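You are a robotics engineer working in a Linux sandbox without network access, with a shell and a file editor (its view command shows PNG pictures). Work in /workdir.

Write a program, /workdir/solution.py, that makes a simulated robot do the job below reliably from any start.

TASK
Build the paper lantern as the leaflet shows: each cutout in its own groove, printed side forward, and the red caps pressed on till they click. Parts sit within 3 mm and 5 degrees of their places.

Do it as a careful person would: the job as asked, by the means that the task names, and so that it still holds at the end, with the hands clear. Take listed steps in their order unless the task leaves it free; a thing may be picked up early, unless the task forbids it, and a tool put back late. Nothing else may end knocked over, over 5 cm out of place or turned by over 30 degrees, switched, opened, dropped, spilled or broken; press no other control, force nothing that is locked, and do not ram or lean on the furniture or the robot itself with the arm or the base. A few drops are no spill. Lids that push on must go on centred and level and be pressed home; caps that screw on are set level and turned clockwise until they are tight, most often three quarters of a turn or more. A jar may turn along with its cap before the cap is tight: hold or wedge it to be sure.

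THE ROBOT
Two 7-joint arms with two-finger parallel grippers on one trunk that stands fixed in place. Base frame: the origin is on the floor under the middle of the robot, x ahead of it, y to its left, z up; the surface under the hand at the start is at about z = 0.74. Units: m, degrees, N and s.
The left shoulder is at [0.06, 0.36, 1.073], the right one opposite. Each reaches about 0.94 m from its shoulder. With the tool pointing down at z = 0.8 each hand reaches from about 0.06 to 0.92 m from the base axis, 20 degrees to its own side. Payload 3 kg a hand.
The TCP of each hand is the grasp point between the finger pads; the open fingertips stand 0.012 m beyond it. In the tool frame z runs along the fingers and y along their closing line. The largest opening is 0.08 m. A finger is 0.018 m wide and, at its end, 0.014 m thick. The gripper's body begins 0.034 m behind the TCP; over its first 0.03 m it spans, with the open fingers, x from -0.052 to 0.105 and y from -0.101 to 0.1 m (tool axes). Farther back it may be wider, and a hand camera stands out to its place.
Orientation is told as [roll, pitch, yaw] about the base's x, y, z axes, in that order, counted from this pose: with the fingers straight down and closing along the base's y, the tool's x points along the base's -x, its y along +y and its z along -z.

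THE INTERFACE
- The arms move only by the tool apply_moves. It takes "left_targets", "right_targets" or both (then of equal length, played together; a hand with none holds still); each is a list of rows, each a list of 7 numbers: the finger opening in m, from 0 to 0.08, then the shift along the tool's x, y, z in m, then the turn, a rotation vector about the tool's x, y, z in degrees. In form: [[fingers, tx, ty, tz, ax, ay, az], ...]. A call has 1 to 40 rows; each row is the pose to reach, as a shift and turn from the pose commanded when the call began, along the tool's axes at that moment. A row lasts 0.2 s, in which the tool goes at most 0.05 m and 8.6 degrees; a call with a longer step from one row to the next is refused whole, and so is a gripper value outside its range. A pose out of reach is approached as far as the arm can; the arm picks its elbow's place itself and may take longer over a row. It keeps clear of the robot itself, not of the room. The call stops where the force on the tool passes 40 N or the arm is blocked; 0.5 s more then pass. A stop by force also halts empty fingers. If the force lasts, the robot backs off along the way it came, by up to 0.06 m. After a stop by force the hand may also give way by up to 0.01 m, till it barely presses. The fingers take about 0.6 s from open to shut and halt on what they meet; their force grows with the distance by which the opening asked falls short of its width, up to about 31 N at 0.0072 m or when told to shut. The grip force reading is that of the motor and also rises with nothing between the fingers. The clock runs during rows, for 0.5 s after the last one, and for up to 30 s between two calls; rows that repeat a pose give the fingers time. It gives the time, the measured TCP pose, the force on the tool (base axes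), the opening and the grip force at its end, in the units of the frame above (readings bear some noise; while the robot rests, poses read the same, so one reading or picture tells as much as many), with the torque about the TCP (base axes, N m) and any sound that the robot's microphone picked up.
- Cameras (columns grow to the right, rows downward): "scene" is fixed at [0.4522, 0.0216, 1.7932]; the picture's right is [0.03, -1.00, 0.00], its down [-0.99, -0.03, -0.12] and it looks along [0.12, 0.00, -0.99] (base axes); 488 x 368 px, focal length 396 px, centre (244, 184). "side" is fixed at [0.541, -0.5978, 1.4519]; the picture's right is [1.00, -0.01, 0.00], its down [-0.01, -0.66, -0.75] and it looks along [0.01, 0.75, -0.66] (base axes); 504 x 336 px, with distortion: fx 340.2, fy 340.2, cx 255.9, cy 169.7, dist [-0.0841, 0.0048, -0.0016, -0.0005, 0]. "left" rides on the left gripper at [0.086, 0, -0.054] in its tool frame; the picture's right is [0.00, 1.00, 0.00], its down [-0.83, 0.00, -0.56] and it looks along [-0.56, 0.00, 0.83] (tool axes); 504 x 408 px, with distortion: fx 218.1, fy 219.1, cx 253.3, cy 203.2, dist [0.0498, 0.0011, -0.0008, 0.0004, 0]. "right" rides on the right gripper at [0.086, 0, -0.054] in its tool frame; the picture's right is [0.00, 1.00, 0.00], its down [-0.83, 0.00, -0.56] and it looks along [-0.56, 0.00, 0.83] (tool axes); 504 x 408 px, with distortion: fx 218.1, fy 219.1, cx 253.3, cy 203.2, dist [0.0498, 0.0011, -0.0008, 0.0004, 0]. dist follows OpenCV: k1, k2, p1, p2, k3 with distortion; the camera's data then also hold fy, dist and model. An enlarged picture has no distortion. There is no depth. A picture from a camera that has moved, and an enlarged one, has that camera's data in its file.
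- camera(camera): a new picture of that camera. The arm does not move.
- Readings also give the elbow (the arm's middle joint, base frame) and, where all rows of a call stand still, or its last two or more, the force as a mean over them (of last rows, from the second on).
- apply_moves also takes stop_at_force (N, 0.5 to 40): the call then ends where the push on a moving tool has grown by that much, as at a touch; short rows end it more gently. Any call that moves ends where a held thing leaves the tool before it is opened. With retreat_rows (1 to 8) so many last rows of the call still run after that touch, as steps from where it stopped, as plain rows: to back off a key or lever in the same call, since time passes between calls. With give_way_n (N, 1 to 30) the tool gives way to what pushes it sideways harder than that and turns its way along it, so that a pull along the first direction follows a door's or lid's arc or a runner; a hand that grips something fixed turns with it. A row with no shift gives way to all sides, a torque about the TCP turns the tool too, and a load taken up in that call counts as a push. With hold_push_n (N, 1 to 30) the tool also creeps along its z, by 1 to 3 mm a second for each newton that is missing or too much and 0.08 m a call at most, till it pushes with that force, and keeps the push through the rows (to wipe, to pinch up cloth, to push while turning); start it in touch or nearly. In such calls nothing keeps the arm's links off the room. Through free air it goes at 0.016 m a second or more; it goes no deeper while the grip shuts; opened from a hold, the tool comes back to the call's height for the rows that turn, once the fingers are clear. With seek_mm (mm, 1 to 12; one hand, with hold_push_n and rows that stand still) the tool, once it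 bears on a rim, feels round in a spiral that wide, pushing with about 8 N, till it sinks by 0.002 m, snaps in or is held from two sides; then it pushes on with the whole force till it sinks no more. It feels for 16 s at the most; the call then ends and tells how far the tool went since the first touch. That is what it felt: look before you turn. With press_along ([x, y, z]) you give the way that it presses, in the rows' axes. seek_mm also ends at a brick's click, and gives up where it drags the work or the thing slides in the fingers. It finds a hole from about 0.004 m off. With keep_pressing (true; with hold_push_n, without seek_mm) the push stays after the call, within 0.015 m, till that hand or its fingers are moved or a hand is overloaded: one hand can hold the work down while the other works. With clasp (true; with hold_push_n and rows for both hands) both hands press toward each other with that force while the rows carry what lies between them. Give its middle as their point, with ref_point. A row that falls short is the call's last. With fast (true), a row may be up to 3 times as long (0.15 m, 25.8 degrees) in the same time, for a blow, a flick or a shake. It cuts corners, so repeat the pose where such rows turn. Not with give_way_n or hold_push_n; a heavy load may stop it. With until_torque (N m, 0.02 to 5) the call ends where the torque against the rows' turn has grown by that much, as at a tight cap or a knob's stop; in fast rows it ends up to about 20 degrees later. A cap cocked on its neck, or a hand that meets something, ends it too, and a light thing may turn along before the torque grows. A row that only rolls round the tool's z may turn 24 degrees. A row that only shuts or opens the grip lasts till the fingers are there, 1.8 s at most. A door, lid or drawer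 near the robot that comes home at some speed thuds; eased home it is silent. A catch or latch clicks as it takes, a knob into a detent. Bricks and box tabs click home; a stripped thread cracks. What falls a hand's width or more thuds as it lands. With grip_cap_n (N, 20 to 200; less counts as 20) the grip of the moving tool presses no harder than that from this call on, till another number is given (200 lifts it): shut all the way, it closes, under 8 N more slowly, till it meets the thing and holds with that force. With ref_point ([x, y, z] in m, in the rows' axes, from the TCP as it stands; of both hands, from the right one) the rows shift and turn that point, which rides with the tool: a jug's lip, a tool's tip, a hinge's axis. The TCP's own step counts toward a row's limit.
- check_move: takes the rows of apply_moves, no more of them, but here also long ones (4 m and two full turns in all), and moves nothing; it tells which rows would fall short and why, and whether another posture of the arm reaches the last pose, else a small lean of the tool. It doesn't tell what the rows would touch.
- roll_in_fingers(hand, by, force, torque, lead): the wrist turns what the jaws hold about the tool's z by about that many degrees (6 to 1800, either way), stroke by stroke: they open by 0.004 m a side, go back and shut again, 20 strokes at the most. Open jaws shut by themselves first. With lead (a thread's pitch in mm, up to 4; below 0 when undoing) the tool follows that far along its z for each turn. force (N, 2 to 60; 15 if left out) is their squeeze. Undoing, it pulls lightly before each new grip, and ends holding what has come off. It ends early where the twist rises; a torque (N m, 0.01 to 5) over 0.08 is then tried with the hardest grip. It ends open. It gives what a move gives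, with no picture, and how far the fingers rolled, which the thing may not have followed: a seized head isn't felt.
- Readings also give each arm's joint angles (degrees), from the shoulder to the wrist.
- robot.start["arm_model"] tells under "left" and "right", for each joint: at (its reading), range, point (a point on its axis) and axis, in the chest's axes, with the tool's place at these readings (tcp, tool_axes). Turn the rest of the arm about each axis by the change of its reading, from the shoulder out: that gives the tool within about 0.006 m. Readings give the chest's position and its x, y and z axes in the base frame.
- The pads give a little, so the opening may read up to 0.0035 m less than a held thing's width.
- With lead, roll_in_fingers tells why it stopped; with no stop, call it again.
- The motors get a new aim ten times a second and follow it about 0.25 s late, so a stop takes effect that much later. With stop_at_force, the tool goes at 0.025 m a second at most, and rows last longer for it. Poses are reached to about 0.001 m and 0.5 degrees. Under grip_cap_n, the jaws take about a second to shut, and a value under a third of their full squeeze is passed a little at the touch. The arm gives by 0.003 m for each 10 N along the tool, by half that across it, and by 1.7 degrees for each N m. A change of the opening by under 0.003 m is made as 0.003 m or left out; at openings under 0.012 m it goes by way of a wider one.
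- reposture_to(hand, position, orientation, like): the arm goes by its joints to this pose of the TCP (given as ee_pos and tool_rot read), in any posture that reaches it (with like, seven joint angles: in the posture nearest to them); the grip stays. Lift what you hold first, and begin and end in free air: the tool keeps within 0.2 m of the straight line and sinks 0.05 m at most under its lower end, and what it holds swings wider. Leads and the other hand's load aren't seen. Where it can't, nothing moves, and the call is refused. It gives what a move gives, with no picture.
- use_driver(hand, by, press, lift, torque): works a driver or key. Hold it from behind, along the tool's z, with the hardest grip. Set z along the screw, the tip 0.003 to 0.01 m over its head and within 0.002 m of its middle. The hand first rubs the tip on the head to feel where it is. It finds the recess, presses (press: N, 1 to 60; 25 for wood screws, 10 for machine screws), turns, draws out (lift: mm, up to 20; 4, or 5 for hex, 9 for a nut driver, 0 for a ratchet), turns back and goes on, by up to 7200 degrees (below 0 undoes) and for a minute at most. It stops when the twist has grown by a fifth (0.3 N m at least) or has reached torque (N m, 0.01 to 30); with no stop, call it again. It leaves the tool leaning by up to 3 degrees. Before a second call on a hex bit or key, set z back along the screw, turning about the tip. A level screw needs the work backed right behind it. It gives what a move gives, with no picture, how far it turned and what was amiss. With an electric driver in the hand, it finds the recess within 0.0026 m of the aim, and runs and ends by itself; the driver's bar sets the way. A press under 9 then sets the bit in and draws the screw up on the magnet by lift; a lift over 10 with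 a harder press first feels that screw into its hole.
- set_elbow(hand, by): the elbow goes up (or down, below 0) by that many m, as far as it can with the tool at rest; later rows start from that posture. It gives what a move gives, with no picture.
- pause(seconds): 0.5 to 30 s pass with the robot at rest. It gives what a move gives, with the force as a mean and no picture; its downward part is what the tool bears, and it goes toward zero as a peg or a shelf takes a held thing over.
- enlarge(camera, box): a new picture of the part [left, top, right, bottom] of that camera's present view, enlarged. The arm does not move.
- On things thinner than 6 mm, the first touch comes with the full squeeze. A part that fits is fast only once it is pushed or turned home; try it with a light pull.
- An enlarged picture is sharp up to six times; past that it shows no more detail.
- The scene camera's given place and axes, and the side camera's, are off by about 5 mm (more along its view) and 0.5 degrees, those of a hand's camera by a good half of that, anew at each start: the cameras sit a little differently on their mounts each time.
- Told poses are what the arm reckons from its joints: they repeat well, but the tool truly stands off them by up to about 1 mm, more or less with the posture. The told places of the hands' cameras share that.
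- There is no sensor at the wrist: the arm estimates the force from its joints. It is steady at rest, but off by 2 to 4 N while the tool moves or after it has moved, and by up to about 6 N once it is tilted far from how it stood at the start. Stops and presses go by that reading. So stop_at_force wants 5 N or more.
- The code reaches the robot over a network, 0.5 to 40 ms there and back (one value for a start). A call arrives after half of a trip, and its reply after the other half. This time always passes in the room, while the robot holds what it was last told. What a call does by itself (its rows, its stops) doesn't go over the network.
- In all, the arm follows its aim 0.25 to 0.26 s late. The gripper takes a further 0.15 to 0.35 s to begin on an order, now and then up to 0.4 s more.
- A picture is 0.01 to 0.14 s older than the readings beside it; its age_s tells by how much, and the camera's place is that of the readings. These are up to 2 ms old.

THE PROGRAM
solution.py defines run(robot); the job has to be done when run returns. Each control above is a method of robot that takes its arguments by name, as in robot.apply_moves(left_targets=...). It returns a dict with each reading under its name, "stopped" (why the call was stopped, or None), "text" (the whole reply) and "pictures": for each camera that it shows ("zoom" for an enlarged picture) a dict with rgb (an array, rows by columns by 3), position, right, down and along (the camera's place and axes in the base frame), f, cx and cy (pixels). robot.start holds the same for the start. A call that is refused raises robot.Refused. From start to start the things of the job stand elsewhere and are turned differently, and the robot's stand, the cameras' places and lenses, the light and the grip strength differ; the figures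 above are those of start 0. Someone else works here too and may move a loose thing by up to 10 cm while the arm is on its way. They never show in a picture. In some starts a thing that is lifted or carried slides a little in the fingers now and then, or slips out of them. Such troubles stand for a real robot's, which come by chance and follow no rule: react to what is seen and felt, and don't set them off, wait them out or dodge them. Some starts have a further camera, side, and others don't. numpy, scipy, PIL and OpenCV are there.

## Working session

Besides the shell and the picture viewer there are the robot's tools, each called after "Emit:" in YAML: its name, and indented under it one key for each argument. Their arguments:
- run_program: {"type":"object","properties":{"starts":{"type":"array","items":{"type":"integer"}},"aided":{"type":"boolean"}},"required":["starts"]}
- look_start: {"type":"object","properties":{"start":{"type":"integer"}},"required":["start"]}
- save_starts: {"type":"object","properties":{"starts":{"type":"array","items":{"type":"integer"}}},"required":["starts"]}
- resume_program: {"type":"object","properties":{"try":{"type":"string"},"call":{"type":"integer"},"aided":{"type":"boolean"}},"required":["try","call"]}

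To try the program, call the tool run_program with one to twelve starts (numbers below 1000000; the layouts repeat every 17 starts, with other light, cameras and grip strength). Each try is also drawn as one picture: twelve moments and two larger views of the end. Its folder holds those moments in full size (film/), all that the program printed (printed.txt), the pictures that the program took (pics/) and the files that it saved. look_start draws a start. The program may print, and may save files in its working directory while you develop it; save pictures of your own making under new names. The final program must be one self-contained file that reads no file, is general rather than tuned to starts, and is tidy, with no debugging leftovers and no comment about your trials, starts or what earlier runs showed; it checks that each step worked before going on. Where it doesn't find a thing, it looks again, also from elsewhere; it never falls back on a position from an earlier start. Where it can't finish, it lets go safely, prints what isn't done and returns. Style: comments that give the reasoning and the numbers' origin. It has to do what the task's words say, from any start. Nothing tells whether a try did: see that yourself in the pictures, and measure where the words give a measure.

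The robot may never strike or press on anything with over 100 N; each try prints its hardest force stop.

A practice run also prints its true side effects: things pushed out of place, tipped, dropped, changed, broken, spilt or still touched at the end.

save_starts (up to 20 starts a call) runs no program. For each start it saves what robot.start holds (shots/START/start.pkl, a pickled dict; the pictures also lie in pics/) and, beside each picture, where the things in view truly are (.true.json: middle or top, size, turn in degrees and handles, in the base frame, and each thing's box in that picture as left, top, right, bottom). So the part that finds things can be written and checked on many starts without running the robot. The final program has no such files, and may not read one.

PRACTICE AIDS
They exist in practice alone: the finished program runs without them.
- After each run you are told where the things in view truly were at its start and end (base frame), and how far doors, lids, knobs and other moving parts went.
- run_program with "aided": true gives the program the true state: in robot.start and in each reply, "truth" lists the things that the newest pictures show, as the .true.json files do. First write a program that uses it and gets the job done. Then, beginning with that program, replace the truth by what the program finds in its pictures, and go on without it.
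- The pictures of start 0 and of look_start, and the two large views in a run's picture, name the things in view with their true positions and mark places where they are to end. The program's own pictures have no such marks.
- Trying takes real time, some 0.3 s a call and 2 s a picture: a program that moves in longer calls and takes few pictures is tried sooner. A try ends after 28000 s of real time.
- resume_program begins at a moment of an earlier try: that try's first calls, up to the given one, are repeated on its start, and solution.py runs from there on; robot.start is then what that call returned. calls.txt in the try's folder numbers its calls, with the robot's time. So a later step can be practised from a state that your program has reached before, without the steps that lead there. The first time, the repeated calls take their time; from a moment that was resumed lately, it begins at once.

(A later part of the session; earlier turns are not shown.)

```bash
cd /workdir && wc -l src/* && cat src/60_builder.py
```

```text
    13 src/00_head.py
   222 src/10_geometry.py
   122 src/20_parts.py
   235 src/30_vision.py
    56 src/35_search.py
   263 src/40_arm.py
   145 src/45_kinds.py
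   129 src/47_colour.py
   152 src/50_bench.py
   280 src/55_finder.py
   153 src/58_planner.py
   391 src/60_builder.py
  2161 total

# ----------------------------------------------------------------------------------------------
# Building
# ----------------------------------------------------------------------------------------------

ALIGNED = 0.6    # degrees. Any turn of the tool misses by about 0.3, so a smaller error is only made up for by a shift


def in_frame(x, y, z, yaws):
    return [upright(x * MM, y * MM, z * MM, yaw) for yaw in yaws]


def between_pads(part, held):
    """The pads turn a part square to them and bring it to the middle."""
    axis = held[:3, 1] if part.kind is CARDS else held[:3, 2]
    squared = (0, np.sign(axis[1]), 0) if part.kind is CARDS else axis * (1, 0, 1)
    held = pose(rotation=swing(axis, unit(squared))) @ held
    return shifted(held, (0, -held[1, 3], 0))


class Builder:
    def __init__(self, robot):
        self.bench = Bench(robot)
        self.finder, self.planner = Finder(self.bench), Planner(self.bench)

    # -- Taking a part

    def take(self, plan):
        bench, part, hand = self.bench, plan.part, plan.hand
        corners = apply(part.T, part.shape.bounds)
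        astray = part.kind is CARDS and not part.stand    # edge-on it would tell less than the search has
        bench.rise(hand)
        hand.opening = opening_for(part, plan.width)
        bench.travel(hand, shifted(backed(part.T @ plan.grasp, APPROACH[-1]), UP * 0.05))
        views = [] if astray else [hand.look(corners)]
        for body in filter(None, (part.stand, part)):
            if views and not bench.refit(views, body, 6):
                raise Trouble(f"the {body.name} isn't where it was", body)
        if not hand.move(backed(part.T @ plan.grasp, APPROACH[-1]), rest=2, stop_at_force=TOUCH):
            raise Trouble(f"something is in the way above the {part.name}", part)
        if views:
            views.append(hand.look(corners))
            if not (bench.refit(views[-1:], part, enough=0.55) and bench.refit(views, part)):
                raise Trouble(f"the {part.name} isn't where it was", part.stand or part)
        self.close_on(plan)
        part.rested_at = hand.T @ part.T
        if astray:
            hand.move(shifted(hand.T, 0.06 * self.planner.way_out(hand)), step=0.005, give_way_n=TOUCH)
        bench.rise(hand)

    def close_on(self, plan):
        """Go the last bit along the fingers and shut them on the part."""
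        part, hand, grasp = plan.part, plan.hand, plan.part.T @ plan.grasp
        hand.move(backed(grasp, 0.025))
        if plan.width != part.kind.width:
            # Across a bar: till it lies on the middle of the pads, or the fingertips touch what it lies on.
            # They mustn't bear on that while they shut, for they would jam.
            if not hand.move(backed(grasp, -7 * MM), step=0.002, stop_at_force=5):
                hand.move(backed(hand.T, 0.4 * MM), rest=1)
            arrived = (inverse(grasp) @ hand.T)[2, 3] > -3 * MM
        else:
            # The force reading of a tilted tool may drift enough for a stop: what counts is how far it got.
            hand.move(grasp, rest=2, stop_at_force=TOUCH)
            arrived = gap(hand.T, grasp)[0] < 1.5 * MM
        if arrived:
            hand.set_opening(0.0)
        # The pads give by up to 3.5 mm. On nothing they read 0.2 to 0.9 mm.
        if not arrived or not plan.width - 4 < hand.width / MM < plan.width + 2.5:
            hand.set_opening(opening_for(part, plan.width))
            hand.move(backed(grasp, APPROACH[-1]), step=0.01)
            raise Trouble(f"the fingers {'missed' if arrived else 'met something at'} the {part.name}", part)
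        held = inverse(hand.reading()) @ part.T
        part.loosen(part.kind.slack, between_pads(part, held) if plan.width == part.kind.width else held)
        part.hand, part.stand, part.seat, part.shown, part.odd_grip = hand, None, None, False, plan.odd
        hand.held, hand.held_width = part, hand.width

    # -- Taking it anew, if it can't be set in as it is held

    def stand_up(self, hand):
        """Set the held part down on a free spot."""
        part, T = hand.held, self.planner.standing_place(hand)
        if T is None:
            raise DeadEnd(f"there is no free spot for the {part.name}")
        self.bench.travel(hand, T)
        hand.move(shifted(T, UP * 0.02))
        hand.move(shifted(T, UP * -3 * MM), step=0.005, stop_at_force=TOUCH)
        hand.forget_load()
        hand.set_opening(opening_for(part, part.kind.width))
        hand.move(backed(hand.T, APPROACH[-1]), step=0.01)
        return part

    def hand_over(self, giver, seats):
        """Pass the held part to the other hand, which takes it as it is to be set in."""
        bench, part, taker = self.bench, giver.held, self.bench.other(giver)
        for _ in range(3):
            _, T, grip = self.planner.meeting(giver, part.T, self.planner.final_grips(taker, part.kind, seats), 8)
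            if T is None:
                raise DeadEnd(f"the {taker.side} hand can't take the {part.name} over")
            bench.travel(giver, T)
            expected, bounds = giver.T @ part.T, part.shape.bounds
            corners, views = apply(expected, 1.4 * bounds - 0.4 * bounds.mean(0)), []
            taker.opening = WIDE_OPEN
            for viewpoint in viewpoints(giver.T, part.T, grip):
                bench.travel(taker, viewpoint, alone=False)
                views.append(taker.look(corners))
            views.append(giver.look(corners))
            views[-1].blockers = []
            twin = Body(part.shape, expected, name=part.name)
            part.T = expected
            seen = self.finder.pin_down(views, part, twin, giver.bodies() + bench.bodies())
            part.T = inverse(giver.reading()) @ (twin.T if seen else expected)
            distance, angle = gap(twin.T @ grip, expected @ grip)
            if seen and distance < 0.025 and angle < 15:
                break
            self.step_back(taker)
        else:
            raise Trouble(f"the {part.name} can't be made out in the fingers")
        taker.opening = opening_for(part, part.kind.width)
        held, part.T = part.T, twin.T
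        try:
            taker.move(backed(twin.T @ grip, APPROACH[-1]), rest=2)
            self.close_on(Plan(part, taker, grip, part.kind.width, False))
        except Trouble as trouble:
            part.T = held
            self.step_back(taker)
            raise Trouble(str(trouble))
        giver.held = None
        giver.set_opening(giver.held_width + 12 * MM)
        self.step_back(giver)
        return taker

    def step_back(self, hand):
        """Out from the meeting of the hands, and so far to the side that it can swing freely."""
        clear = backed(hand.T, 0.07)
        hand.move(clear, shifted(clear, (0, 0.12 * hand.sign, 0)), step=0.02)
        self.bench.park(hand)

    # -- Watching the part in the fingers. It can only slide between the pads: along x, along z and about y

    def measure_load(self, hand, view):
        """Check the held part against its pose at the grasp (`prior`), and search for it if it has slid."""
        part = hand.held
        view.blockers.remove(part)
        # The depth of a small thing shows poorly in one picture, so the grasp's pose counts for much.
        twin = Body(joined([(part.shape, part.prior)]), np.eye(4), (0.7, 0.4, 0.4, 0.5, 1, 0.5), hand, part.name)
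        fit([view], [twin], reaches=(1.2, 0.8, 0.4))
        if twin.support < 0.7:
            for reach, step, blur in ((12, 1.5, 0.9), (1.5, 0.5, 0.3)):
                moves = grid_moves(spread(reach / 2, step), z=spread(reach, step), about_y=spread(2 * reach, 2 * step))
                snap([view], twin, moves, blur)
            fit([view], [twin.loosen((2, 0.4, 2, 0.5, 4, 0.5))], reaches=(1.5, 1, 0.6, 0.4))
            if twin.support < 0.6:
                raise Trouble(f"the {part.name} can't be made out in the fingers")
            part.loosen(part.slack, twin.T @ part.prior)
        else:
            part.T = twin.T @ part.prior

    def card_in_place(self, hand, view):
        """The hand's camera sees its card edge-on: all that tells is where the near end's two corners are."""
        card = hand.held
        view.blockers.remove(card)
        x = np.sign((inverse(card.T) @ MOUNT)[0, 3]) * CARD_HALF
        lines = [((x, y - 0.2, z), (x, y + 0.2, z)) for y in (-0.4, 0, 0.4) for z in (0, CARD_HEIGHT)]
        corners = Body(Shape(lines=lines), card.prior, (0.6, 0.01, 0.6, 0.01, 0.2, 0.01), hand, "corners")
        # Black out all of another hue than the card's end, so that edges behind it don't pass for its corners.
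        own = sample(view.smooth, view.project(apply(view.place(corners), [(x * MM, 0, CARD_HEIGHT / 2 * MM)]))[0])
        unlike = np.linalg.norm((tint(view.smooth) - tint(own))[..., :2], axis=2, keepdims=True)
        view.smooth *= np.clip(2 - unlike / 3, 0, 1)
        fit([view], [corners], reaches=(1.5, 0.8))
        card.T = corners.T
        return corners.support > 0.8

    def show_card(self, hand):
        """Hold the card before the other hand's camera, which sees its face and so how it has slid."""
        bench, card = self.bench, hand.held
        other = bench.other(hand)
        other.opening = WIDE_OPEN
        bench.travel(hand, pose((0.42, 0.06 * hand.sign, 1.08), FINGERS_DOWN))
        bench.travel(other, eye_pose(np.array([0.42, 0.30 * other.sign, 1.17]), -90 * other.sign, -20), alone=False)
        twin = Body(joined([(CARD, card.T)]), hand.reading(), name=card.name)
        view = other.look(apply(twin.T, twin.shape.bounds), margin=25)
        holder = hand.bodies()
        for reach, step, blur in ((16, 2, 1.5), (2, 0.5, 0.5)):
            snap([view], twin, grid_moves(spread(reach / 2, step), z=spread(reach, step),
                                          about_y=spread(1.25 * reach, step)), blur, holder)
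        fit([view], [twin.loosen((3, 0.7, 3, 0.2, 2, 0.2))], holder, (2, 1, 0.6))
        if twin.support < 0.6:
            raise Trouble(f"the {card.name} can't be made out in the fingers")
        card.loosen(card.slack, between_pads(card, inverse(hand.reading()) @ twin.T @ card.T))

    # -- Setting it in

    def sight(self, hand, seat, reach=0.0):
        """Measure the frame and the held part in the same pictures, so that the camera's errors cancel."""
        bench, part, frame = self.bench, hand.held, self.bench.frame
        load = apply(hand.T @ part.T, part.shape.bounds)
        views = [hand.look(np.vstack([load, apply(frame.T, FRAME.bounds)]))]
        if part.kind is CARDS:
            end = np.sign((inverse(part.T) @ MOUNT)[0, 3])
            near = np.array([[end * CARD_HALF, 0, 0], [end * CARD_HALF, 0, CARD_HEIGHT]]) * MM
            views.append(hand.look(apply(hand.T @ part.T, near), 25))
        else:
            views.append(hand.look(np.vstack([load, apply(frame.T @ seat, part.shape.bounds)]), 25))
        self.locate_frame(views, reach)
        if part.kind is not CARDS:
            self.measure_load(hand, views[-1])
        elif not self.card_in_place(hand, views[-1]) and not part.shown:
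            before = part.prior
            self.show_card(hand)
            # If it hasn't slid, its corners just don't show against what lies behind them.
            distance, angle = gap(before, part.prior)
            if distance < 2 * MM and angle < 0.7:
                part.loosen(part.slack, before).shown = True
            return False
        return True

    def locate_frame(self, views, reach):
        bench = self.bench
        if not bench.refit(views, bench.frame, reach, FLAT, 0.55):
            raise Trouble("the frame isn't where it was", bench.frame)

    def above(self, hand, seat, height, aside=0.0):
        """The tool's pose that holds its part so many mm over the seat, and aside along the cards."""
        place, held = self.bench.frame.T @ pose((aside * MM, 0, height * MM)) @ seat, hand.held.T
        if gap(hand.T @ held, place)[1] > ALIGNED:
            return place @ inverse(held)
        return shifted(hand.T, place[:3, 3] - (hand.T @ held)[:3, 3])

    def aim(self, hand, seats):
        """Bring the held part to 6 mm over the place where it enters the frame, and say which seat that is."""
        bench, part = self.bench, hand.held
        seat, far, height = None, True, part.kind.entry + 6
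        for _ in range(10):
            if far:
                seat = self.planner.best_seat(hand, part.kind, part.T, seats, bench.room())[1]
                if seat is None:
                    part.odd_grip = True
                    raise Trouble(f"the {hand.side} hand can't bring the {part.name} to its place")
                bench.travel(hand, self.above(hand, seat, height))
            elif not hand.move(self.above(hand, seat, height), rest=2, stop_at_force=TOUCH):
                raise Trouble(f"something is in the way above the {part.name}'s place")
            far = not self.sight(hand, seat, 6 * far)
            distance, angle = gap(hand.T, self.above(hand, seat, height))
            if not far and distance < 1.5 * MM and angle < ALIGNED:
                return seat
        raise Trouble(f"the {part.name} can't be lined up")

    def set_in(self, hand, seats, aside):
        """Lower the held part onto its seat and let go."""
        bench, part, kind = self.bench, hand.held, hand.held.kind
        seat = self.aim(hand, seats)
        end = letting_go(kind, part.T) / MM
        hand.move(self.above(hand, seat, kind.entry + 5, aside), rest=1)
        # All but the cards go on till they touch down. A cap rubs on its pin, so it may push harder.
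        hand.clicks = 0
        hand.move(self.above(hand, seat, end - 3 * (kind is not CARDS), aside), step=0.005,
                  stop_at_force=2 * TOUCH if kind is CAPS else TOUCH)
        short = (inverse(bench.frame.T @ seat) @ hand.reading() @ part.T)[2, 3] / MM - end
        if short > (5 if kind is CAPS else 2.5):
            part.shown = False    # the knock may have turned it in the fingers
            hand.move(shifted(hand.T, UP * (kind.entry + 6 - end - short) * MM), step=0.01)
            raise Trouble(f"the {part.name} caught {short:.0f} mm short of its seat")
        if kind is CAPS and not hand.clicks:
            hand.move(hand.T, rest=8, hold_push_n=25)
        hand.forget_load()
        part.seat, part.T, part.clicked = seat, bench.frame.T @ seat, hand.clicks > 0
        hand.set_opening(max(kind.width + 9, 14) * MM)
        return part

    # -- Checking, and pressing home what isn't

    def seated(self, part):
        """Look whether a part that was let go sits at its place: aslant across the cards, so that its height shows."""
        bench, frame = self.bench, self.bench.frame
        close = bench.look_at(part, 25, heading(frame.T) + np.array([60, 90, 120, 240, 270, 300]), distance=0.25)
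        hand = next(h for h in bench.hands if h.mount is close.mount)
        self.locate_frame([close, hand.look(apply(frame.T, FRAME.bounds))], 3)
        place = frame.T @ part.seat
        part.loosen(part.kind.slack, place)
        found = bench.refit([close], part, 0, enough=0.6)
        seen, part.T = part.T, place
        return found and gap(seen, place)[0] < 3 * MM and angle_between(seen[:3, 2], place[:3, 2]) < 4

    def press(self, part, force):
        """Push on the top of a part in the frame with shut fingertips."""
        bench = self.bench
        top = bench.frame.T @ part.seat @ pose((0, 0, part.shape.bounds[:, 2].max() + FINGERTIP * MM))
        poses = [top @ tool_at(0, 0, spin, 0) for spin in range(0, 360, 30)]
        _, hand, T = min(((h.strain(T) + gap(h.T, T)[0], h, T) for h in bench.hands for T in poses), key=lambda o: o[0])
        bench.rise(hand)
        hand.opening, hand.clicks = 0.0, 0
        bench.travel(hand, shifted(T, UP * 0.03))
        hand.move(shifted(T, UP * -2 * MM), step=0.005, stop_at_force=TOUCH)
        hand.move(hand.T, rest=10, hold_push_n=force)
        part.clicked |= hand.clicks > 0
        hand.move(shifted(hand.T, UP * 0.04))

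    def confirm(self, part):
        """Make sure of a part that has been set in. If it isn't there after all, it counts as lost."""
        if part.kind is CAPS and not part.clicked:
            self.press(part, 30)
        if not self.seated(part):
            if part.kind is not TEALIGHTS:    # whose top is its flame
                self.press(part, 10)
            if not self.seated(part):
                raise Trouble(f"the {part.name} doesn't sit in its place", part)
        if part.kind is CAPS and not part.clicked:
            raise Trouble("the cap didn't click")

    # -- The leaflet's steps

    def find_again(self, body, seats):
        """Look for a thing that was dropped or moved. A part may even have fallen into its place."""
        if not isinstance(body, Part):
            return self.finder.follow(body)
        frame, body.seat = self.bench.frame, None
        self.finder.search(body, [body.rested_at, *(frame.T @ seat for seat in seats[::9])])
        for seat in seats:
            off = inverse(frame.T @ seat) @ body.T
            if np.hypot(*off[:2, 3]) < 3 * MM and off[2, 3] < body.kind.entry / 2 * MM and np.linalg.norm(rotvec(off)) < 7:
                body.seat = seat

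    def bring(self, name, seats, aside):
        """Go on with whatever it takes next to get a part of this name into one of the seats."""
        bench = self.bench
        hand = next((h for h in bench.hands if h.held), None)
        if not hand:
            plan = self.planner.plan([p for p in bench.parts if p.name == name and p.seat is None], seats)
            self.take(plan)
            hand = plan.hand
        if hand.held.odd_grip and hand.held.needs_hand_over(-hand.held.T[2, :3]):
            hand = self.hand_over(hand, seats)
        elif hand.held.odd_grip:
            raise Trouble(f"the {name} had to be set down to be taken anew", self.stand_up(hand))
        return self.set_in(hand, seats, aside)

    def install(self, name, seats):
        """Bring one part of this name to one of those seats that are free. After a trouble, go on from what is left."""
        taken = [p.seat for p in self.bench.parts if p.name == name and p.seat is not None]
        seats = [s for s in seats if all(gap(s, other)[0] > 0.01 for other in taken)]
        part, lost, dead_ends = None, None, 0
        # A card has 0.9 mm to spare at each end. If it keeps catching, later attempts aim beside the middle.
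        for aside in (0, 0, 0, 0, 0.7, -0.7, 0, 1.4, -1.4, 0):
            try:
                if lost:
                    self.find_again(lost, seats)
                    part, lost = lost if isinstance(lost, Part) else part, None
                if not part or part.seat is None:
                    part = self.bring(name, seats, aside)
                return self.confirm(part)
            except Trouble as trouble:
                print(f"A setback: {trouble}.")
                lost = trouble.lost or lost
                dead_ends += isinstance(trouble, DeadEnd)
                if dead_ends == 3:
                    break
        raise Trouble(f"the {name} couldn't be built in")

    def build(self):
        around = range(0, 360, 10)
        rings = [T for s in (-1, 1) for T in in_frame(s * RING_X, RING_Y, FLOOR, around)]
        pins = [T for s in (-1, 1) for T in in_frame(s * PIN_X, 0, WALL_TOP + ROOF_PLATE, around)]
        grooves = [(name, in_frame(0, (3 - i) * GROOVE_PITCH, FLOOR, [0])) for i, name in enumerate(CARD_ORDER)]
        steps = [("tealight", rings)] * 2 + grooves + [("roof", in_frame(0, 0, WALL_TOP, (0, 180)))] + [("cap", pins)] * 2
        try:
            self.finder.survey()
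            while steps:
                self.install(*steps[0])
                del steps[0]
            print("The lantern is built.")
        except Trouble as trouble:
            print(f"Stopping, since {trouble}. Not in place: {', '.join(name for name, _ in steps)}.")
        for hand in sorted(self.bench.hands, key=lambda h: not h.held):
            try:
                self.withdraw(hand)
            except Trouble as trouble:
                print(f"The {hand.side} hand isn't clear, since {trouble}.")

    def withdraw(self, hand):
        """Put back what the hand still holds, and park it."""
        if hand.held:
            back = hand.held.rested_at @ inverse(hand.held.T)
            self.bench.travel(hand, back)
            hand.move(back, step=0.01, stop_at_force=TOUCH)
            hand.forget_load()
            hand.set_opening(hand.held_width + 12 * MM)
        self.bench.park(hand)


def run(robot):
    Builder(robot).build()
```

```bash
cd /workdir && cat src/00_head.py src/10_geometry.py src/20_parts.py src/45_kinds.py
```

```text
import collections
import contextlib
import dataclasses
import functools
import itertools

import cv2
import numpy as np
from scipy import fft, ndimage
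from scipy.optimize import linear_sum_assignment
from scipy.spatial.transform import Rotation


# ----------------------------------------------------------------------------------------------
# Poses: 4 x 4 matrices, metres and degrees
# ----------------------------------------------------------------------------------------------

MM = 0.001
UP = np.array([0.0, 0.0, 1.0])
FINGERS_DOWN = np.diag([-1.0, 1.0, -1.0])    # the tool's axes at roll = pitch = yaw = 0


def pose(position=(0, 0, 0), rotation=None):
    T = np.eye(4)
    T[:3, 3] = position
    if rotation is not None:
        T[:3, :3] = rotation
    return T


def turn(rotvec):
    """Rotation matrix of a rotation vector in degrees."""
    return cv2.Rodrigues(np.radians(np.asarray(rotvec, float)))[0]


def turns_about(rotations, pivots):
    """Poses that make these rotations about these points."""
    poses = np.tile(np.eye(4), (len(rotations), 1, 1))
    poses[:, :3, :3], poses[:, :3, 3] = rotations.as_matrix(), pivots - rotations.apply(pivots)
    return poses


def rotvec(R):
    return Rotation.from_matrix(R[:3, :3]).as_rotvec(degrees=True)


def inverse(T):
    return pose(-T[:3, :3].T @ T[:3, 3], T[:3, :3].T)


def apply(T, points):
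    return np.asarray(points) @ T[:3, :3].T + T[:3, 3]


def shifted(T, shift):
    """T moved along the base's axes."""
    return pose(T[:3, 3] + shift, T[:3, :3])


def backed(T, distance):
    """The tool's pose drawn back along its fingers."""
    return T @ pose((0, 0, -distance))


def upright(x, y, z, yaw=0.0):
    return pose((x, y, z), turn((0, 0, yaw)))


def heading(T):
    """Direction of a pose's x axis, seen from above."""
    return np.degrees(np.arctan2(T[1, 0], T[0, 0]))


def angle_between(a, b):
    return np.degrees(np.arctan2(np.linalg.norm(np.cross(a, b)), np.dot(a, b)))


def gap(A, B):
    """Distance and angle between two poses."""
    return np.linalg.norm(A[:3, 3] - B[:3, 3]), np.linalg.norm(rotvec(A[:3, :3].T @ B[:3, :3]))


def unit(v):
    v = np.asarray(v, float)
    return v / np.maximum(np.linalg.norm(v, axis=-1, keepdims=True), 1e-12)


def wrap(angle):
    return (angle + 180.0) % 360.0 - 180.0


def evenly(points, spacing):
    """One of the points from each cube of this size."""
    return points[np.unique(np.round(points / spacing), axis=0, return_index=True)[1]]


def swing(a, b):
    """The smallest rotation that takes direction a to direction b."""
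    return turn(unit(np.cross(a, b)) * angle_between(a, b))


# ----------------------------------------------------------------------------------------------
# Shapes: unions of convex solids. They give the edges to look for, what hides what, and clearance
# ----------------------------------------------------------------------------------------------

class Solid:
    """A convex solid, lofted through loops of equally many corners (mm)."""

    def __init__(self, loops, drawn=True):
        V = np.asarray(loops, float) * MM
        rings, n = V.shape[:2]
        self.loops, self.corners, self.drawn = V, V.reshape(-1, 3), drawn
        middle = self.corners.mean(0)
        nxt = np.roll(V, -1, axis=1)
        sides = np.cross(nxt[1:] - V[:-1], V[1:] - nxt[:-1]).reshape(-1, 3)
        ends = [np.cross(loop, np.roll(loop, -1, axis=0)).sum(0) for loop in (V[0], V[-1])]
        self.normals = unit(np.vstack([sides] + ends))
        on_face = np.vstack([V[:-1].reshape(-1, 3), V[0, 0], V[-1, 0]])
        self.normals *= np.sign(np.sum(self.normals * (on_face - middle), 1))[:, None]
        self.offsets = np.sum(self.normals * on_face, 1)
        self.middle, self.radius = middle, np.linalg.norm(self.corners - middle, axis=1).max()
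        # Each edge: its two corners and the two faces that meet in it.
        bottom, top = (rings - 1) * n, (rings - 1) * n + 1
        edges = []
        for r in range(rings):
            for i in range(n):
                edges.append((r * n + i, r * n + (i + 1) % n,
                              (r - 1) * n + i if r else bottom, r * n + i if r < rings - 1 else top))
                if r < rings - 1:
                    edges.append((r * n + i, (r + 1) * n + i, r * n + (i - 1) % n, r * n + i))
        self.edges = np.array(edges)

    def outside(self, points):
        """How far outside each point lies (a lower bound; negative inside)."""
        return (points @ self.normals.T - self.offsets).max(-1)

    def skin(self, spacing):
        """Points all over the surface, at most so far apart."""
        V = self.loops
        hubs = [np.tile(loop.mean(0), (len(loop), 1)) for loop in (V[0], V[-1])]
        points = []
        for low, high in zip([hubs[0], *V], [*V, hubs[1]]):
            for t in np.linspace(0, 1, int(np.linalg.norm(high - low, axis=1).max() / spacing) + 2):
                loop = low + t * (high - low)
                for a, b in zip(loop, np.roll(loop, -1, axis=0)):
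                    points.append(np.linspace(a, b, int(np.linalg.norm(b - a) / spacing) + 1, endpoint=False))
        return np.vstack(points)

    def entry(self, eye, points, grow):
        """After which part of the way from the eye to each point the solid, grown by so much, begins; 1 if never."""
        rays = points - eye
        t = np.clip((rays @ (self.middle - eye)) / np.sum(rays * rays, 1), 0, 1)
        near = np.linalg.norm(eye + t[:, None] * rays - self.middle, axis=1) < self.radius + 2 * abs(grow)
        room = self.offsets + grow - self.normals @ eye
        speed = rays[near] @ self.normals.T
        speed[np.abs(speed) < 1e-12] = 1e-12
        t = room / speed
        enter = np.where(speed < 0, t, 0).max(1)
        leave = np.where(speed > 0, t, 1).min(1)
        way = np.ones(len(points))
        way[near] = np.where(enter < leave, enter, 1)
        return way


def rectangle(x0, x1, y0, y1, z):
    return [(x0, y0, z), (x1, y0, z), (x1, y1, z), (x0, y1, z)]


def box(x0, x1, y0, y1, z0, z1, drawn=True):
    return Solid([rectangle(x0, x1, y0, y1, z0), rectangle(x0, x1, y0, y1, z1)], drawn)


def lathe(profile, x=0.0, y=0.0, sides=32, drawn=True):
    """A solid of revolution about an upright axis; the profile lists (radius, height)."""
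    a = np.arange(sides) * 2 * np.pi / sides
    return Solid([np.c_[x + r * np.cos(a), y + r * np.sin(a), np.full(sides, z)] for r, z in profile], drawn)


def circle(x, y, z, radius):
    """A level circle as a list of chords."""
    a = np.arange(33) * 2 * np.pi / 32
    points = np.c_[x + radius * np.cos(a), y + radius * np.sin(a), np.full(33, z)]
    return list(zip(points[:-1], points[1:]))


class Shape:
    """Solids, plus further lines (pairs of points, mm) such as the rims of holes. One that
    isn't `creased` has rounded edges, and only its silhouette shows sharply."""

    def __init__(self, solids=(), lines=(), creased=True):
        self.solids, self.lines, self.creased = list(solids), np.reshape(lines, (-1, 2, 3)), creased
        parts = [(s.corners[s.edges[:, 0]], s.corners[s.edges[:, 1]],
                  s.normals[s.edges[:, 2]], s.normals[s.edges[:, 3]]) for s in solids if s.drawn]
        ends = self.lines * MM
        # Two opposite faces make a line a silhouette from wherever it is seen.
        parts.append((ends[:, 0], ends[:, 1], np.tile(UP, (len(ends), 1)), np.tile(-UP, (len(ends), 1))))
        self.a, self.b, self.n1, self.n2 = (np.vstack(p) for p in zip(*parts))
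        self.sharp = creased & (np.sum(self.n1 * self.n2, 1) < np.cos(np.radians(40)))
        corners = np.vstack([s.corners for s in solids] + [self.a, self.b])
        self.bounds = np.array(list(itertools.product(*zip(corners.min(0), corners.max(0)))))

    def skin(self):
        return np.vstack([s.skin(4 * MM) for s in self.solids])

    def outside(self, points):
        return np.min([s.outside(points) for s in self.solids], 0)

    def entry(self, eye, points, grow):
        return functools.reduce(np.minimum, (s.entry(eye, points, grow) for s in self.solids), np.ones(len(points)))

    def hides(self, eye, points, grow):
        return self.entry(eye, points, grow) < 1

    def outline(self, eye, spacing):
        """Points on the creases and silhouettes that show from the eye: (points, edge numbers)."""
        front1 = np.sum(self.n1 * (eye - self.a), 1) > 0
        front2 = np.sum(self.n2 * (eye - self.a), 1) > 0
        shown = np.flatnonzero((front1 != front2) | (front1 & self.sharp))
        a, b = self.a[shown], self.b[shown]
        seen_length = np.linalg.norm(np.cross(unit(a - eye), unit(b - eye)), axis=1)
        counts = np.clip(np.round(seen_length / spacing), 1, 80).astype(int)
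        edge = np.repeat(shown, counts)
        along = np.concatenate([(np.arange(c) + 0.5) / c for c in counts])
        points = self.a[edge] + along[:, None] * (self.b[edge] - self.a[edge])
        # An edge that touches a neighbouring solid is a seam or a shadowed corner, no clean edge.
        touching = sum((s.outside(points) < 0.05 * MM for s in self.solids), np.zeros(len(points))) > 1
        keep = ~touching & ~self.hides(eye, points, -0.1 * MM)
        return points[keep], edge[keep]


def joined(pieces):
    """One shape made of several, each given as (shape, pose)."""
    return Shape([Solid(apply(T, s.loops) / MM, s.drawn) for shape, T in pieces for s in shape.solids],
                 np.vstack([apply(T, shape.lines * MM) / MM for shape, T in pieces]), pieces[0][0].creased)


# ----------------------------------------------------------------------------------------------
# The kit and the hand. All sizes (mm) were measured in enlarged pictures taken from several sides
# ----------------------------------------------------------------------------------------------

TABLE = 0.74           # m, as the robot's description gives it
MAT_HEIGHT = 8.0

# The frame's axes: origin under the middle between the pins, x along the cards, y to the back.
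FLOOR, RING_TOP, WALL_TOP, PIN_TOP = 14.0, 20.0, 118.9, 134.0
PIN_X, RING_X, RING_Y, GROOVE_PITCH = 83.0, 42.0, 88.0, 15.0
# A card's axes: origin in the middle of its lower edge, x along it, y to its unprinted back.
CARD_HEIGHT, CARD_HALF = 104.0, 75.0
STAND_FLOOR, STAND_TOP, SLOT_PITCH = 6.0, 31.7, 40.0
ROOF_PLATE = 7.0

# The leaflet's steps 3 to 9, which fill the grooves from the back to the front.
CARD_ORDER = ("diffuser", "star", "mountain", "forest", "village", "fir", "gate")

# The cutouts' windows as (x, z), seen from the printed side. The diffuser has none.
BAR_SIDE, BAR_TOP = 9, 14
WINDOWS = {
    "star": [(-66, 90), (-66, 14), (66, 14), (66, 90), (46, 90), (50, 81), (48, 74), (40, 74), (38, 81), (42, 90),
             (-6, 90), (-6, 81), (1, 79), (-2, 68), (-14, 68), (-17, 79), (-10, 81), (-10, 90)],
    "mountain": [(-66, 90), (-66, 51), (-32, 72), (-3, 51), (24, 68), (66, 48), (66, 90)],
    "forest": [(-66, 90), (-66, 42), (-19, 38), (-12, 64), (-5, 37), (18, 38), (25, 63), (32, 39), (48, 42),
               (56, 72), (64, 43), (66, 43), (66, 90)],
    "village": [(-66, 90), (-66, 23), (-3, 27), (-3, 43), (8, 55), (19, 43), (19, 28), (34, 29), (34, 53), (42, 61),
                (50, 53), (50, 29), (66, 29), (66, 90)],
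    "fir": [(-66, 90), (-66, 24), (-61, 24), (-46, 75), (-31, 21), (-22, 49), (-13, 18), (37, 15), (66, 19), (66, 90)],
    "gate": [(-37, 90), (-56, 82), (-66, 66), (-66, 13), (27, 13), (27, 22), (66, 22), (66, 66), (56, 82), (37, 90)],
}


def in_window(name, x, z):
    """How far (mm) a point of a card's plane lies inside its window; below 0 if it doesn't."""
    if name not in WINDOWS:
        return -np.inf
    return cv2.pointPolygonTest(np.array(WINDOWS[name], np.float32), (float(x), float(z)), True)


def rib(x0, x1, y0, y1, z0, z1, bevels, depth):
    """A post whose top is bevelled toward -y and +y, to lead a card in."""
    return Solid([rectangle(x0, x1, y0, y1, z0), rectangle(x0, x1, y0, y1, z1 - depth),
                  rectangle(x0, x1, y0 + bevels[0], y1 - bevels[1], z1)])


def frame_shape(ribs):
    solids, lines = [box(-92.7, 92.7, -56.9, 114.6, 0, FLOOR - 0.4)], []    # less its bevels
    for s in (-1, 1):
        solids.append(box(s * 75.9, s * 89.7, -54.9, 54.9, FLOOR - 0.4, WALL_TOP))
        solids.append(lathe([(3, WALL_TOP), (3, 131.3), (1.8, PIN_TOP)], s * PIN_X, sides=16))
        lines += circle(s * RING_X, RING_Y, RING_TOP, 19.4) + circle(s * RING_X, RING_Y, RING_TOP, 22.55)
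        for k in range(ribs):    # eight ribs leave seven grooves, 3.2 wide and 7.1 at the mouth
            y = (k - 3.5) * GROOVE_PITCH
            solids.append(rib(s * 70, s * 75.9, max(y - 5.9, -54.9), min(y + 5.9, 54.9), FLOOR - 0.4, WALL_TOP,
                              (1.95 * (k > 0), 1.95 * (k < 7)), 3.2))
    solids += [lathe([(22.5, FLOOR), (22.5, RING_TOP - 0.2)], s * RING_X, RING_Y, 12, False) for s in (-1, 1)]
    return Shape(solids, lines)


def roof_shape():
    solids = [box(s * 72.1, s * 93, -56.9, 56.9, 0, ROOF_PLATE) for s in (-1, 1)]
    solids += [box(-72.1, 72.1, s * 49.1, s * 56.9, 0, ROOF_PLATE) for s in (-1, 1)]
    solids += [box(-14.9, 14.9, -49.1, 49.1, 0, ROOF_PLATE), lathe([(13, ROOF_PLATE), (13, 28.3), (12.6, 30)])]
    return Shape(solids, circle(-PIN_X, 0, ROOF_PLATE, 3.8) + circle(PIN_X, 0, ROOF_PLATE, 3.8))


def slot_places(count):
    """Where a stand holds its cards, in its own axes (which are a card's)."""
    return [pose((0, (k - (count - 1) / 2) * SLOT_PITCH * MM, STAND_FLOOR * MM)) for k in range(count)]


def stand_shape(count):
    """A plate with two rows of posts. The slots are 3.1 wide, and 5.8 at the mouth."""
    end = count * SLOT_PITCH / 2 - 4
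    cuts = [-end] + [T[1, 3] / MM + d for T in slot_places(count) for d in (-1.55, 1.55)] + [end]
    posts = [rib(s * 47.9, s * 59.8, a, b, STAND_FLOOR, STAND_TOP, (1.35 * (a > -end), 1.35 * (b < end)), 2.7)
             for s in (-1, 1) for a, b in zip(cuts[::2], cuts[1::2])]
    return Shape([box(-59.8, 59.8, -end, end, 0, STAND_FLOOR)] + posts)


FRAME = frame_shape(8)
ROOF = roof_shape()
ROOFED_FRAME = joined([(frame_shape(0), np.eye(4)), (ROOF, pose((0, 0, WALL_TOP * MM)))])    # the ribs lie in shadow
STANDS = {count: stand_shape(count) for count in (3, 4)}
CARD = Shape([box(-CARD_HALF, CARD_HALF, -1.03, 1.03, 0, CARD_HEIGHT)])
TEALIGHT = Shape([lathe([(17.4, 0), (18.46, 1.1), (18.46, 19.7), (17.6, 20.5)]),
                  lathe([(2.6, 20.5), (4.4, 26.4), (3.15, 33.4), (0.7, 39.1)], sides=16)], creased=False)
CAP = Shape([lathe([(9, 0), (9, 14.1), (8, 16.3), (6.8, 18.3), (4.7, 19.5), (2, 20)], sides=24)])
MAT = Shape([box(-390, 390, -160, 160, 0, MAT_HEIGHT)])

FINGERTIP = 12.0    # beyond the TCP


@functools.lru_cache(maxsize=None)
def gripper_shape(half):
    """Fingers (opened by `half` each) and palm: what the hand's own camera sees of it."""
    solids = [Solid([rectangle(-21, 21, -96, 96, -34), rectangle(-25, 25, -105, 105, -45),
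                     rectangle(-27, 27, -105, 105, -126)], False)]
    for s in (-1, 1):
        def across(x, y0, y1, z):
            return rectangle(-x, x, s * (half + y0), s * (half + y1), z)
        solids += [Solid([across(9, 0, 14, FINGERTIP), across(9, 0, 14, -5.3)], False),
                   Solid([across(9, 7.5, 15.3, -5.3), across(10.5, 17.5, 26.5, -24)], False),
                   Solid([across(10.5, 10.5, 26.5, -23), across(10.5, 10.5, 26.5, -34)], False)]
    return Shape(solids)


# The rest of the hand: the box at its back, the camera with its stalk, and the flange.
HAND_REST = Shape([box(-54, -28, -17, 17, -83, -43), box(74, 114, -15, 15, -84, -46), box(20, 80, -6, 6, -98, -66),
                   lathe([(46, -110), (46, -90)], sides=12), lathe([(92, -160), (92, -108)], sides=12)])


def finger_marks(half):
    """Clean edges of the pads and fingers, which show where the camera truly sits on the hand."""
    marks = [((8.9, 9.09, -3), (8.9, 9.09, 8)), ((8.9, 13.99, -3), (8.9, 13.99, 8)),
             ((7.5, 3, 10.82), (7.5, 11, 10.82)), ((-8.9, 2.5, -5.23), (-8.9, 6, -5.23)),
             ((-7, 7.81, -5.36), (7, 7.81, -5.36)), ((8.9, 2.5, -5.36), (8.9, 6, -5.36)),
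             ((9, 16.14, -7), (10, 22.45, -18))]
    return Shape(lines=np.vstack([(np.array(marks) + (0, half, 0)) * (1, s, 1) for s in (-1, 1)]))

# ----------------------------------------------------------------------------------------------
# How each kind of part is held
# ----------------------------------------------------------------------------------------------

def tool_at(x, z, spin, lean):
    """The tool's pose in a part's axes. It leans about its closing line; above 0 lifts the camera."""
    return pose((x * MM, 0, z * MM), turn((0, 0, spin)) @ FINGERS_DOWN @ turn((0, lean, 0)))


def tip_depth(lean):
    """How far (mm) the lowest corner of a fingertip, which is 18 wide, lies under the TCP."""
    return FINGERTIP * np.cos(np.radians(lean)) + 9 * abs(np.sin(np.radians(lean)))


def spins(step):
    return [(upright(0, 0, 0, a), 0.0) for a in range(0, 360, step)]


@dataclasses.dataclass(eq=False)
class Kind:
    shape: Shape
    width: float        # mm between the pads
    room: float         # mm more than that are opened to take it
    grips: list         # (tool's pose in the part's axes, cost)
    turns: list         # (pose, cost): how else the part may be thought to stand when it is taken
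    entry: float        # mm above its seat at which it meets the frame
    slack: tuple        # how far a close look may correct its pose (see Body)


def card_grips():
    """By the top bar, the TCP 3 mm under the edge. The camera lies in the card's plane and sees
    its lower corner only from beyond its end, so the hand goes toward one end."""
    grips = []
    for side, offset, lean in itertools.product((0, 180), (15, 25, 35, 45, 55, 0, -15, -30, -45), spread(24, 8)):
        G = upright(0, 0, 0, side) @ tool_at(-offset, CARD_HEIGHT - 15 + tip_depth(lean), 0, lean)
        blind = abs((G @ MOUNT)[0, 3]) < (CARD_HALF + 15) * MM
        grips.append((G, 0.08 * abs(offset - 15) + 0.15 * abs(lean) + 12 * blind))
    return grips


# A card can rock by 2.5 degrees in its stand's slot. Taking it rocked gains 5 mm of reach a degree.
ROCKED = [(pose(rotation=turn((a, 0, 0))), 0.8 * abs(a)) for a in (0, -1.2, 1.2, -2.4, 2.4)]
CARDS = Kind(CARD, 2.06, 20, card_grips(), ROCKED, WALL_TOP - FLOOR, (2, 2, 1, 1.5, 0.5, 1))
# The fingertips stay 2.5 mm above a ring's rim, 2 mm above the roof's plate, 2.5 mm above a cap's foot.
# Beside the mat's edge a tealight or cap may have to be taken higher up, which holds it less well.
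TEALIGHTS = Kind(TEALIGHT, 36.9, 14, [(tool_at(0, z + tip_depth(a), 0, a), 0.1 * abs(a) + cost)
                                      for a in spread(32, 8) for z, cost in ((8.5, 0), (12, 4))],
                 spins(10), RING_TOP - FLOOR, (2, 2, 2, 5, 5, 0.01))
ROOFS = Kind(ROOF, 26, 16, [(tool_at(0, 9 + tip_depth(a), spin, a), 0.2 * abs(a) + 3 * abs(np.cos(np.radians(spin))))
                            for a in spread(16, 8) for spin in range(0, 180, 15)],
             spins(180), PIN_TOP - WALL_TOP, (2, 2, 2, 2, 2, 2))
CAPS = Kind(CAP, 18, 12, [(tool_at(0, z + tip_depth(a), 0, a), 0.3 * abs(a) + cost)
                          for a in spread(24, 6) for z, cost in ((2.5, 0), (9.5, 6))],
            spins(10), PIN_TOP - WALL_TOP - ROOF_PLATE, (2, 2, 1, 1, 1, 0.01))


def odd_card_grips(name):
    """For a card that lies anyhow: by its faces anywhere round its rim, or across a bar with one finger
    in its window. A bar is taken with the fingertips flush with its far face, as it may lie on something."""
    rim = [((x, 0, z), (0, 0, inward)) for x in spread(60, 20) for z, inward in ((0, 1), (CARD_HEIGHT, -1))]
    rim += [((s * CARD_HALF, 0, z), (-s, 0, 0)) for z in np.arange(15, 91, 12.5) for s in (-1, 1)]
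    grips = []
    for (edge, inward), s in itertools.product(np.array(rim), (-1, 1)):
        normal = np.array([0, s, 0])
        toward = pose(edge * MM, np.column_stack([np.cross(normal, inward), normal, inward]))
        for lean in spread(45, 15):
            grips.append((toward @ pose((0, 0, (15 - tip_depth(lean)) * MM), turn((0, lean, 0))), 0.03 * abs(lean), 2.06))
        depths = [in_window(name, *(edge + d * inward)[::2]) for d in range(40)]
        bar = next((d for d in range(26) if depths[d] >= 0), None)
        if bar and depths[bar + 13] > 11:    # the finger, opened by 6, fits into the window
            for closing, lean in itertools.product((inward, -inward), spread(45, 15)):
                onto = pose((edge + bar / 2 * inward) * MM, np.column_stack([np.cross(closing, normal), closing, normal]))
                grips.append((onto @ pose((0, 0, -tip_depth(lean) * MM), turn((0, lean, 0))), 2 + 0.2 * abs(lean), bar))
    return [(G, cost, width) for G, cost, width in grips
            if HAND_REST.outside(apply(inverse(G), CARD.skin)).min() > 5 * MM
            and gripper_shape(0).solids[0].outside(apply(inverse(G), CARD.skin)).min() > 3 * MM]


def odd_roof_grips(knob_up):
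    """By the knob, or else from beneath across the middle bar, so far from the knob that the other hand can take that."""
    if knob_up:
        return [(spin @ G, cost, ROOFS.width) for G, cost in ROOFS.grips for spin, _ in ROOFS.turns]
    under = [pose((0, y * MM, ROOF_PLATE * MM), turn((180, 0, 0))) for y in (-33, 33)]
    return [(T @ tool_at(0, tip_depth(lean), spin, lean), 0.05 * abs(lean), 29.8)
            for T in under for spin in (90, 270) for lean in spread(30, 10)]


def odd_round_grips(kind):
    """Across a tealight or cap from any side. To stand it up again, the hand can lean by 50 degrees with
    the camera up or by 25 with it down; what lean is left over costs."""
    return [(tool_at(0, 10, spin, lean) @ pose((x * MM, 0, -back * MM)),
             0.02 * abs(lean) + 0.2 * max(0, lean - 50, -lean - 25) + 0.3 * abs(x) + 0.2 * back, kind.width)
            for spin in range(0, 360, 10) for lean in range(-105, 121, 15) for x in (-6, 0, 6) for back in (0, 4, 8)]


class Part(Body):
    """A thing to be built in. `seat` is its pose in the frame's axes once it is; `slot` is a card's pose
    in the axes of its `stand` till it is taken; `rested_at` is where it was taken from."""

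    def __init__(self, kind, T, name):
        super().__init__(kind.shape, T, kind.slack, name=name)
        self.kind, self.seat, self.stand, self.slot = kind, None, None, None
        self.rested_at = T
        self.shown = self.clicked = self.odd_grip = False

    def odd_grips(self):
        """(Tool's pose, cost, width in mm) of grips that won't do for setting it in, but for getting hold of it."""
        if self.kind is ROOFS:
            return odd_roof_grips(knob_up=self.T[2, 2] > 0)
        return odd_card_grips(self.name) if self.kind is CARDS else odd_round_grips(self.kind)

    def needs_hand_over(self, toward_hand):
        """Whether setting it down won't put an odd grip from this side (its own axes) right."""
        return self.kind is CARDS or self.kind is ROOFS and toward_hand[2] < 0

    def look_alikes(self, T):
        """The poses that its colour can't tell from this one: a roof's other side up, a round part turned anyhow."""
        if self.kind is CARDS:
            return [T]
        if self.kind is ROOFS:
            return [T, T @ pose((0, 0, ROOF_PLATE * MM), turn((180, 0, 0)))]
        middle = self.patches()[0].mean(0)
        angles = [(0, 0), (180, 0), *itertools.product((45, 90, 135), range(0, 360, 45))]
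        return pose(apply(T, middle) - middle) @ turns_about(Rotation.from_euler("xz", angles, degrees=True), middle)

    def like_last(self, T):
        """The diffuser is the same however it is flipped, the roof when turned round: the way nearest to its last pose."""
        axes = {"diffuser": np.eye(3), "roof": [UP]}.get(self.name, [])
        flips = turns_about(Rotation.from_rotvec(np.pi * np.vstack([np.zeros(3), *axes])), self.shape.bounds.mean(0))
        return min(T @ flips, key=lambda flipped: gap(flipped, self.T)[1])

    def patches(self):
        """Points spread evenly over its surface, and their normals."""
        if self.shape is CARD:
            cells = itertools.product(spread(72.7, 4.55), (-1, 1), np.arange(2.3, CARD_HEIGHT, 4.52))
            points = np.array([(x, y, z) for x, y, z in cells if in_window(self.name, x, z) < 0])
            return points * MM, points * (0, 1, 0)
        spacing = np.ptp(self.shape.bounds, axis=0).max() / 16
        points = evenly(np.vstack([s.skin(spacing / 3) for s in self.shape.solids]), spacing)
        steps = np.eye(3) * 0.2 * MM
        slopes = np.stack([self.shape.outside(points + d) - self.shape.outside(points - d) for d in steps], 1) / (0.4 * MM)
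        bare = np.linalg.norm(slopes, axis=1) > 0.6    # not where two of its solids meet
        return points[bare], unit(slopes[bare])
```

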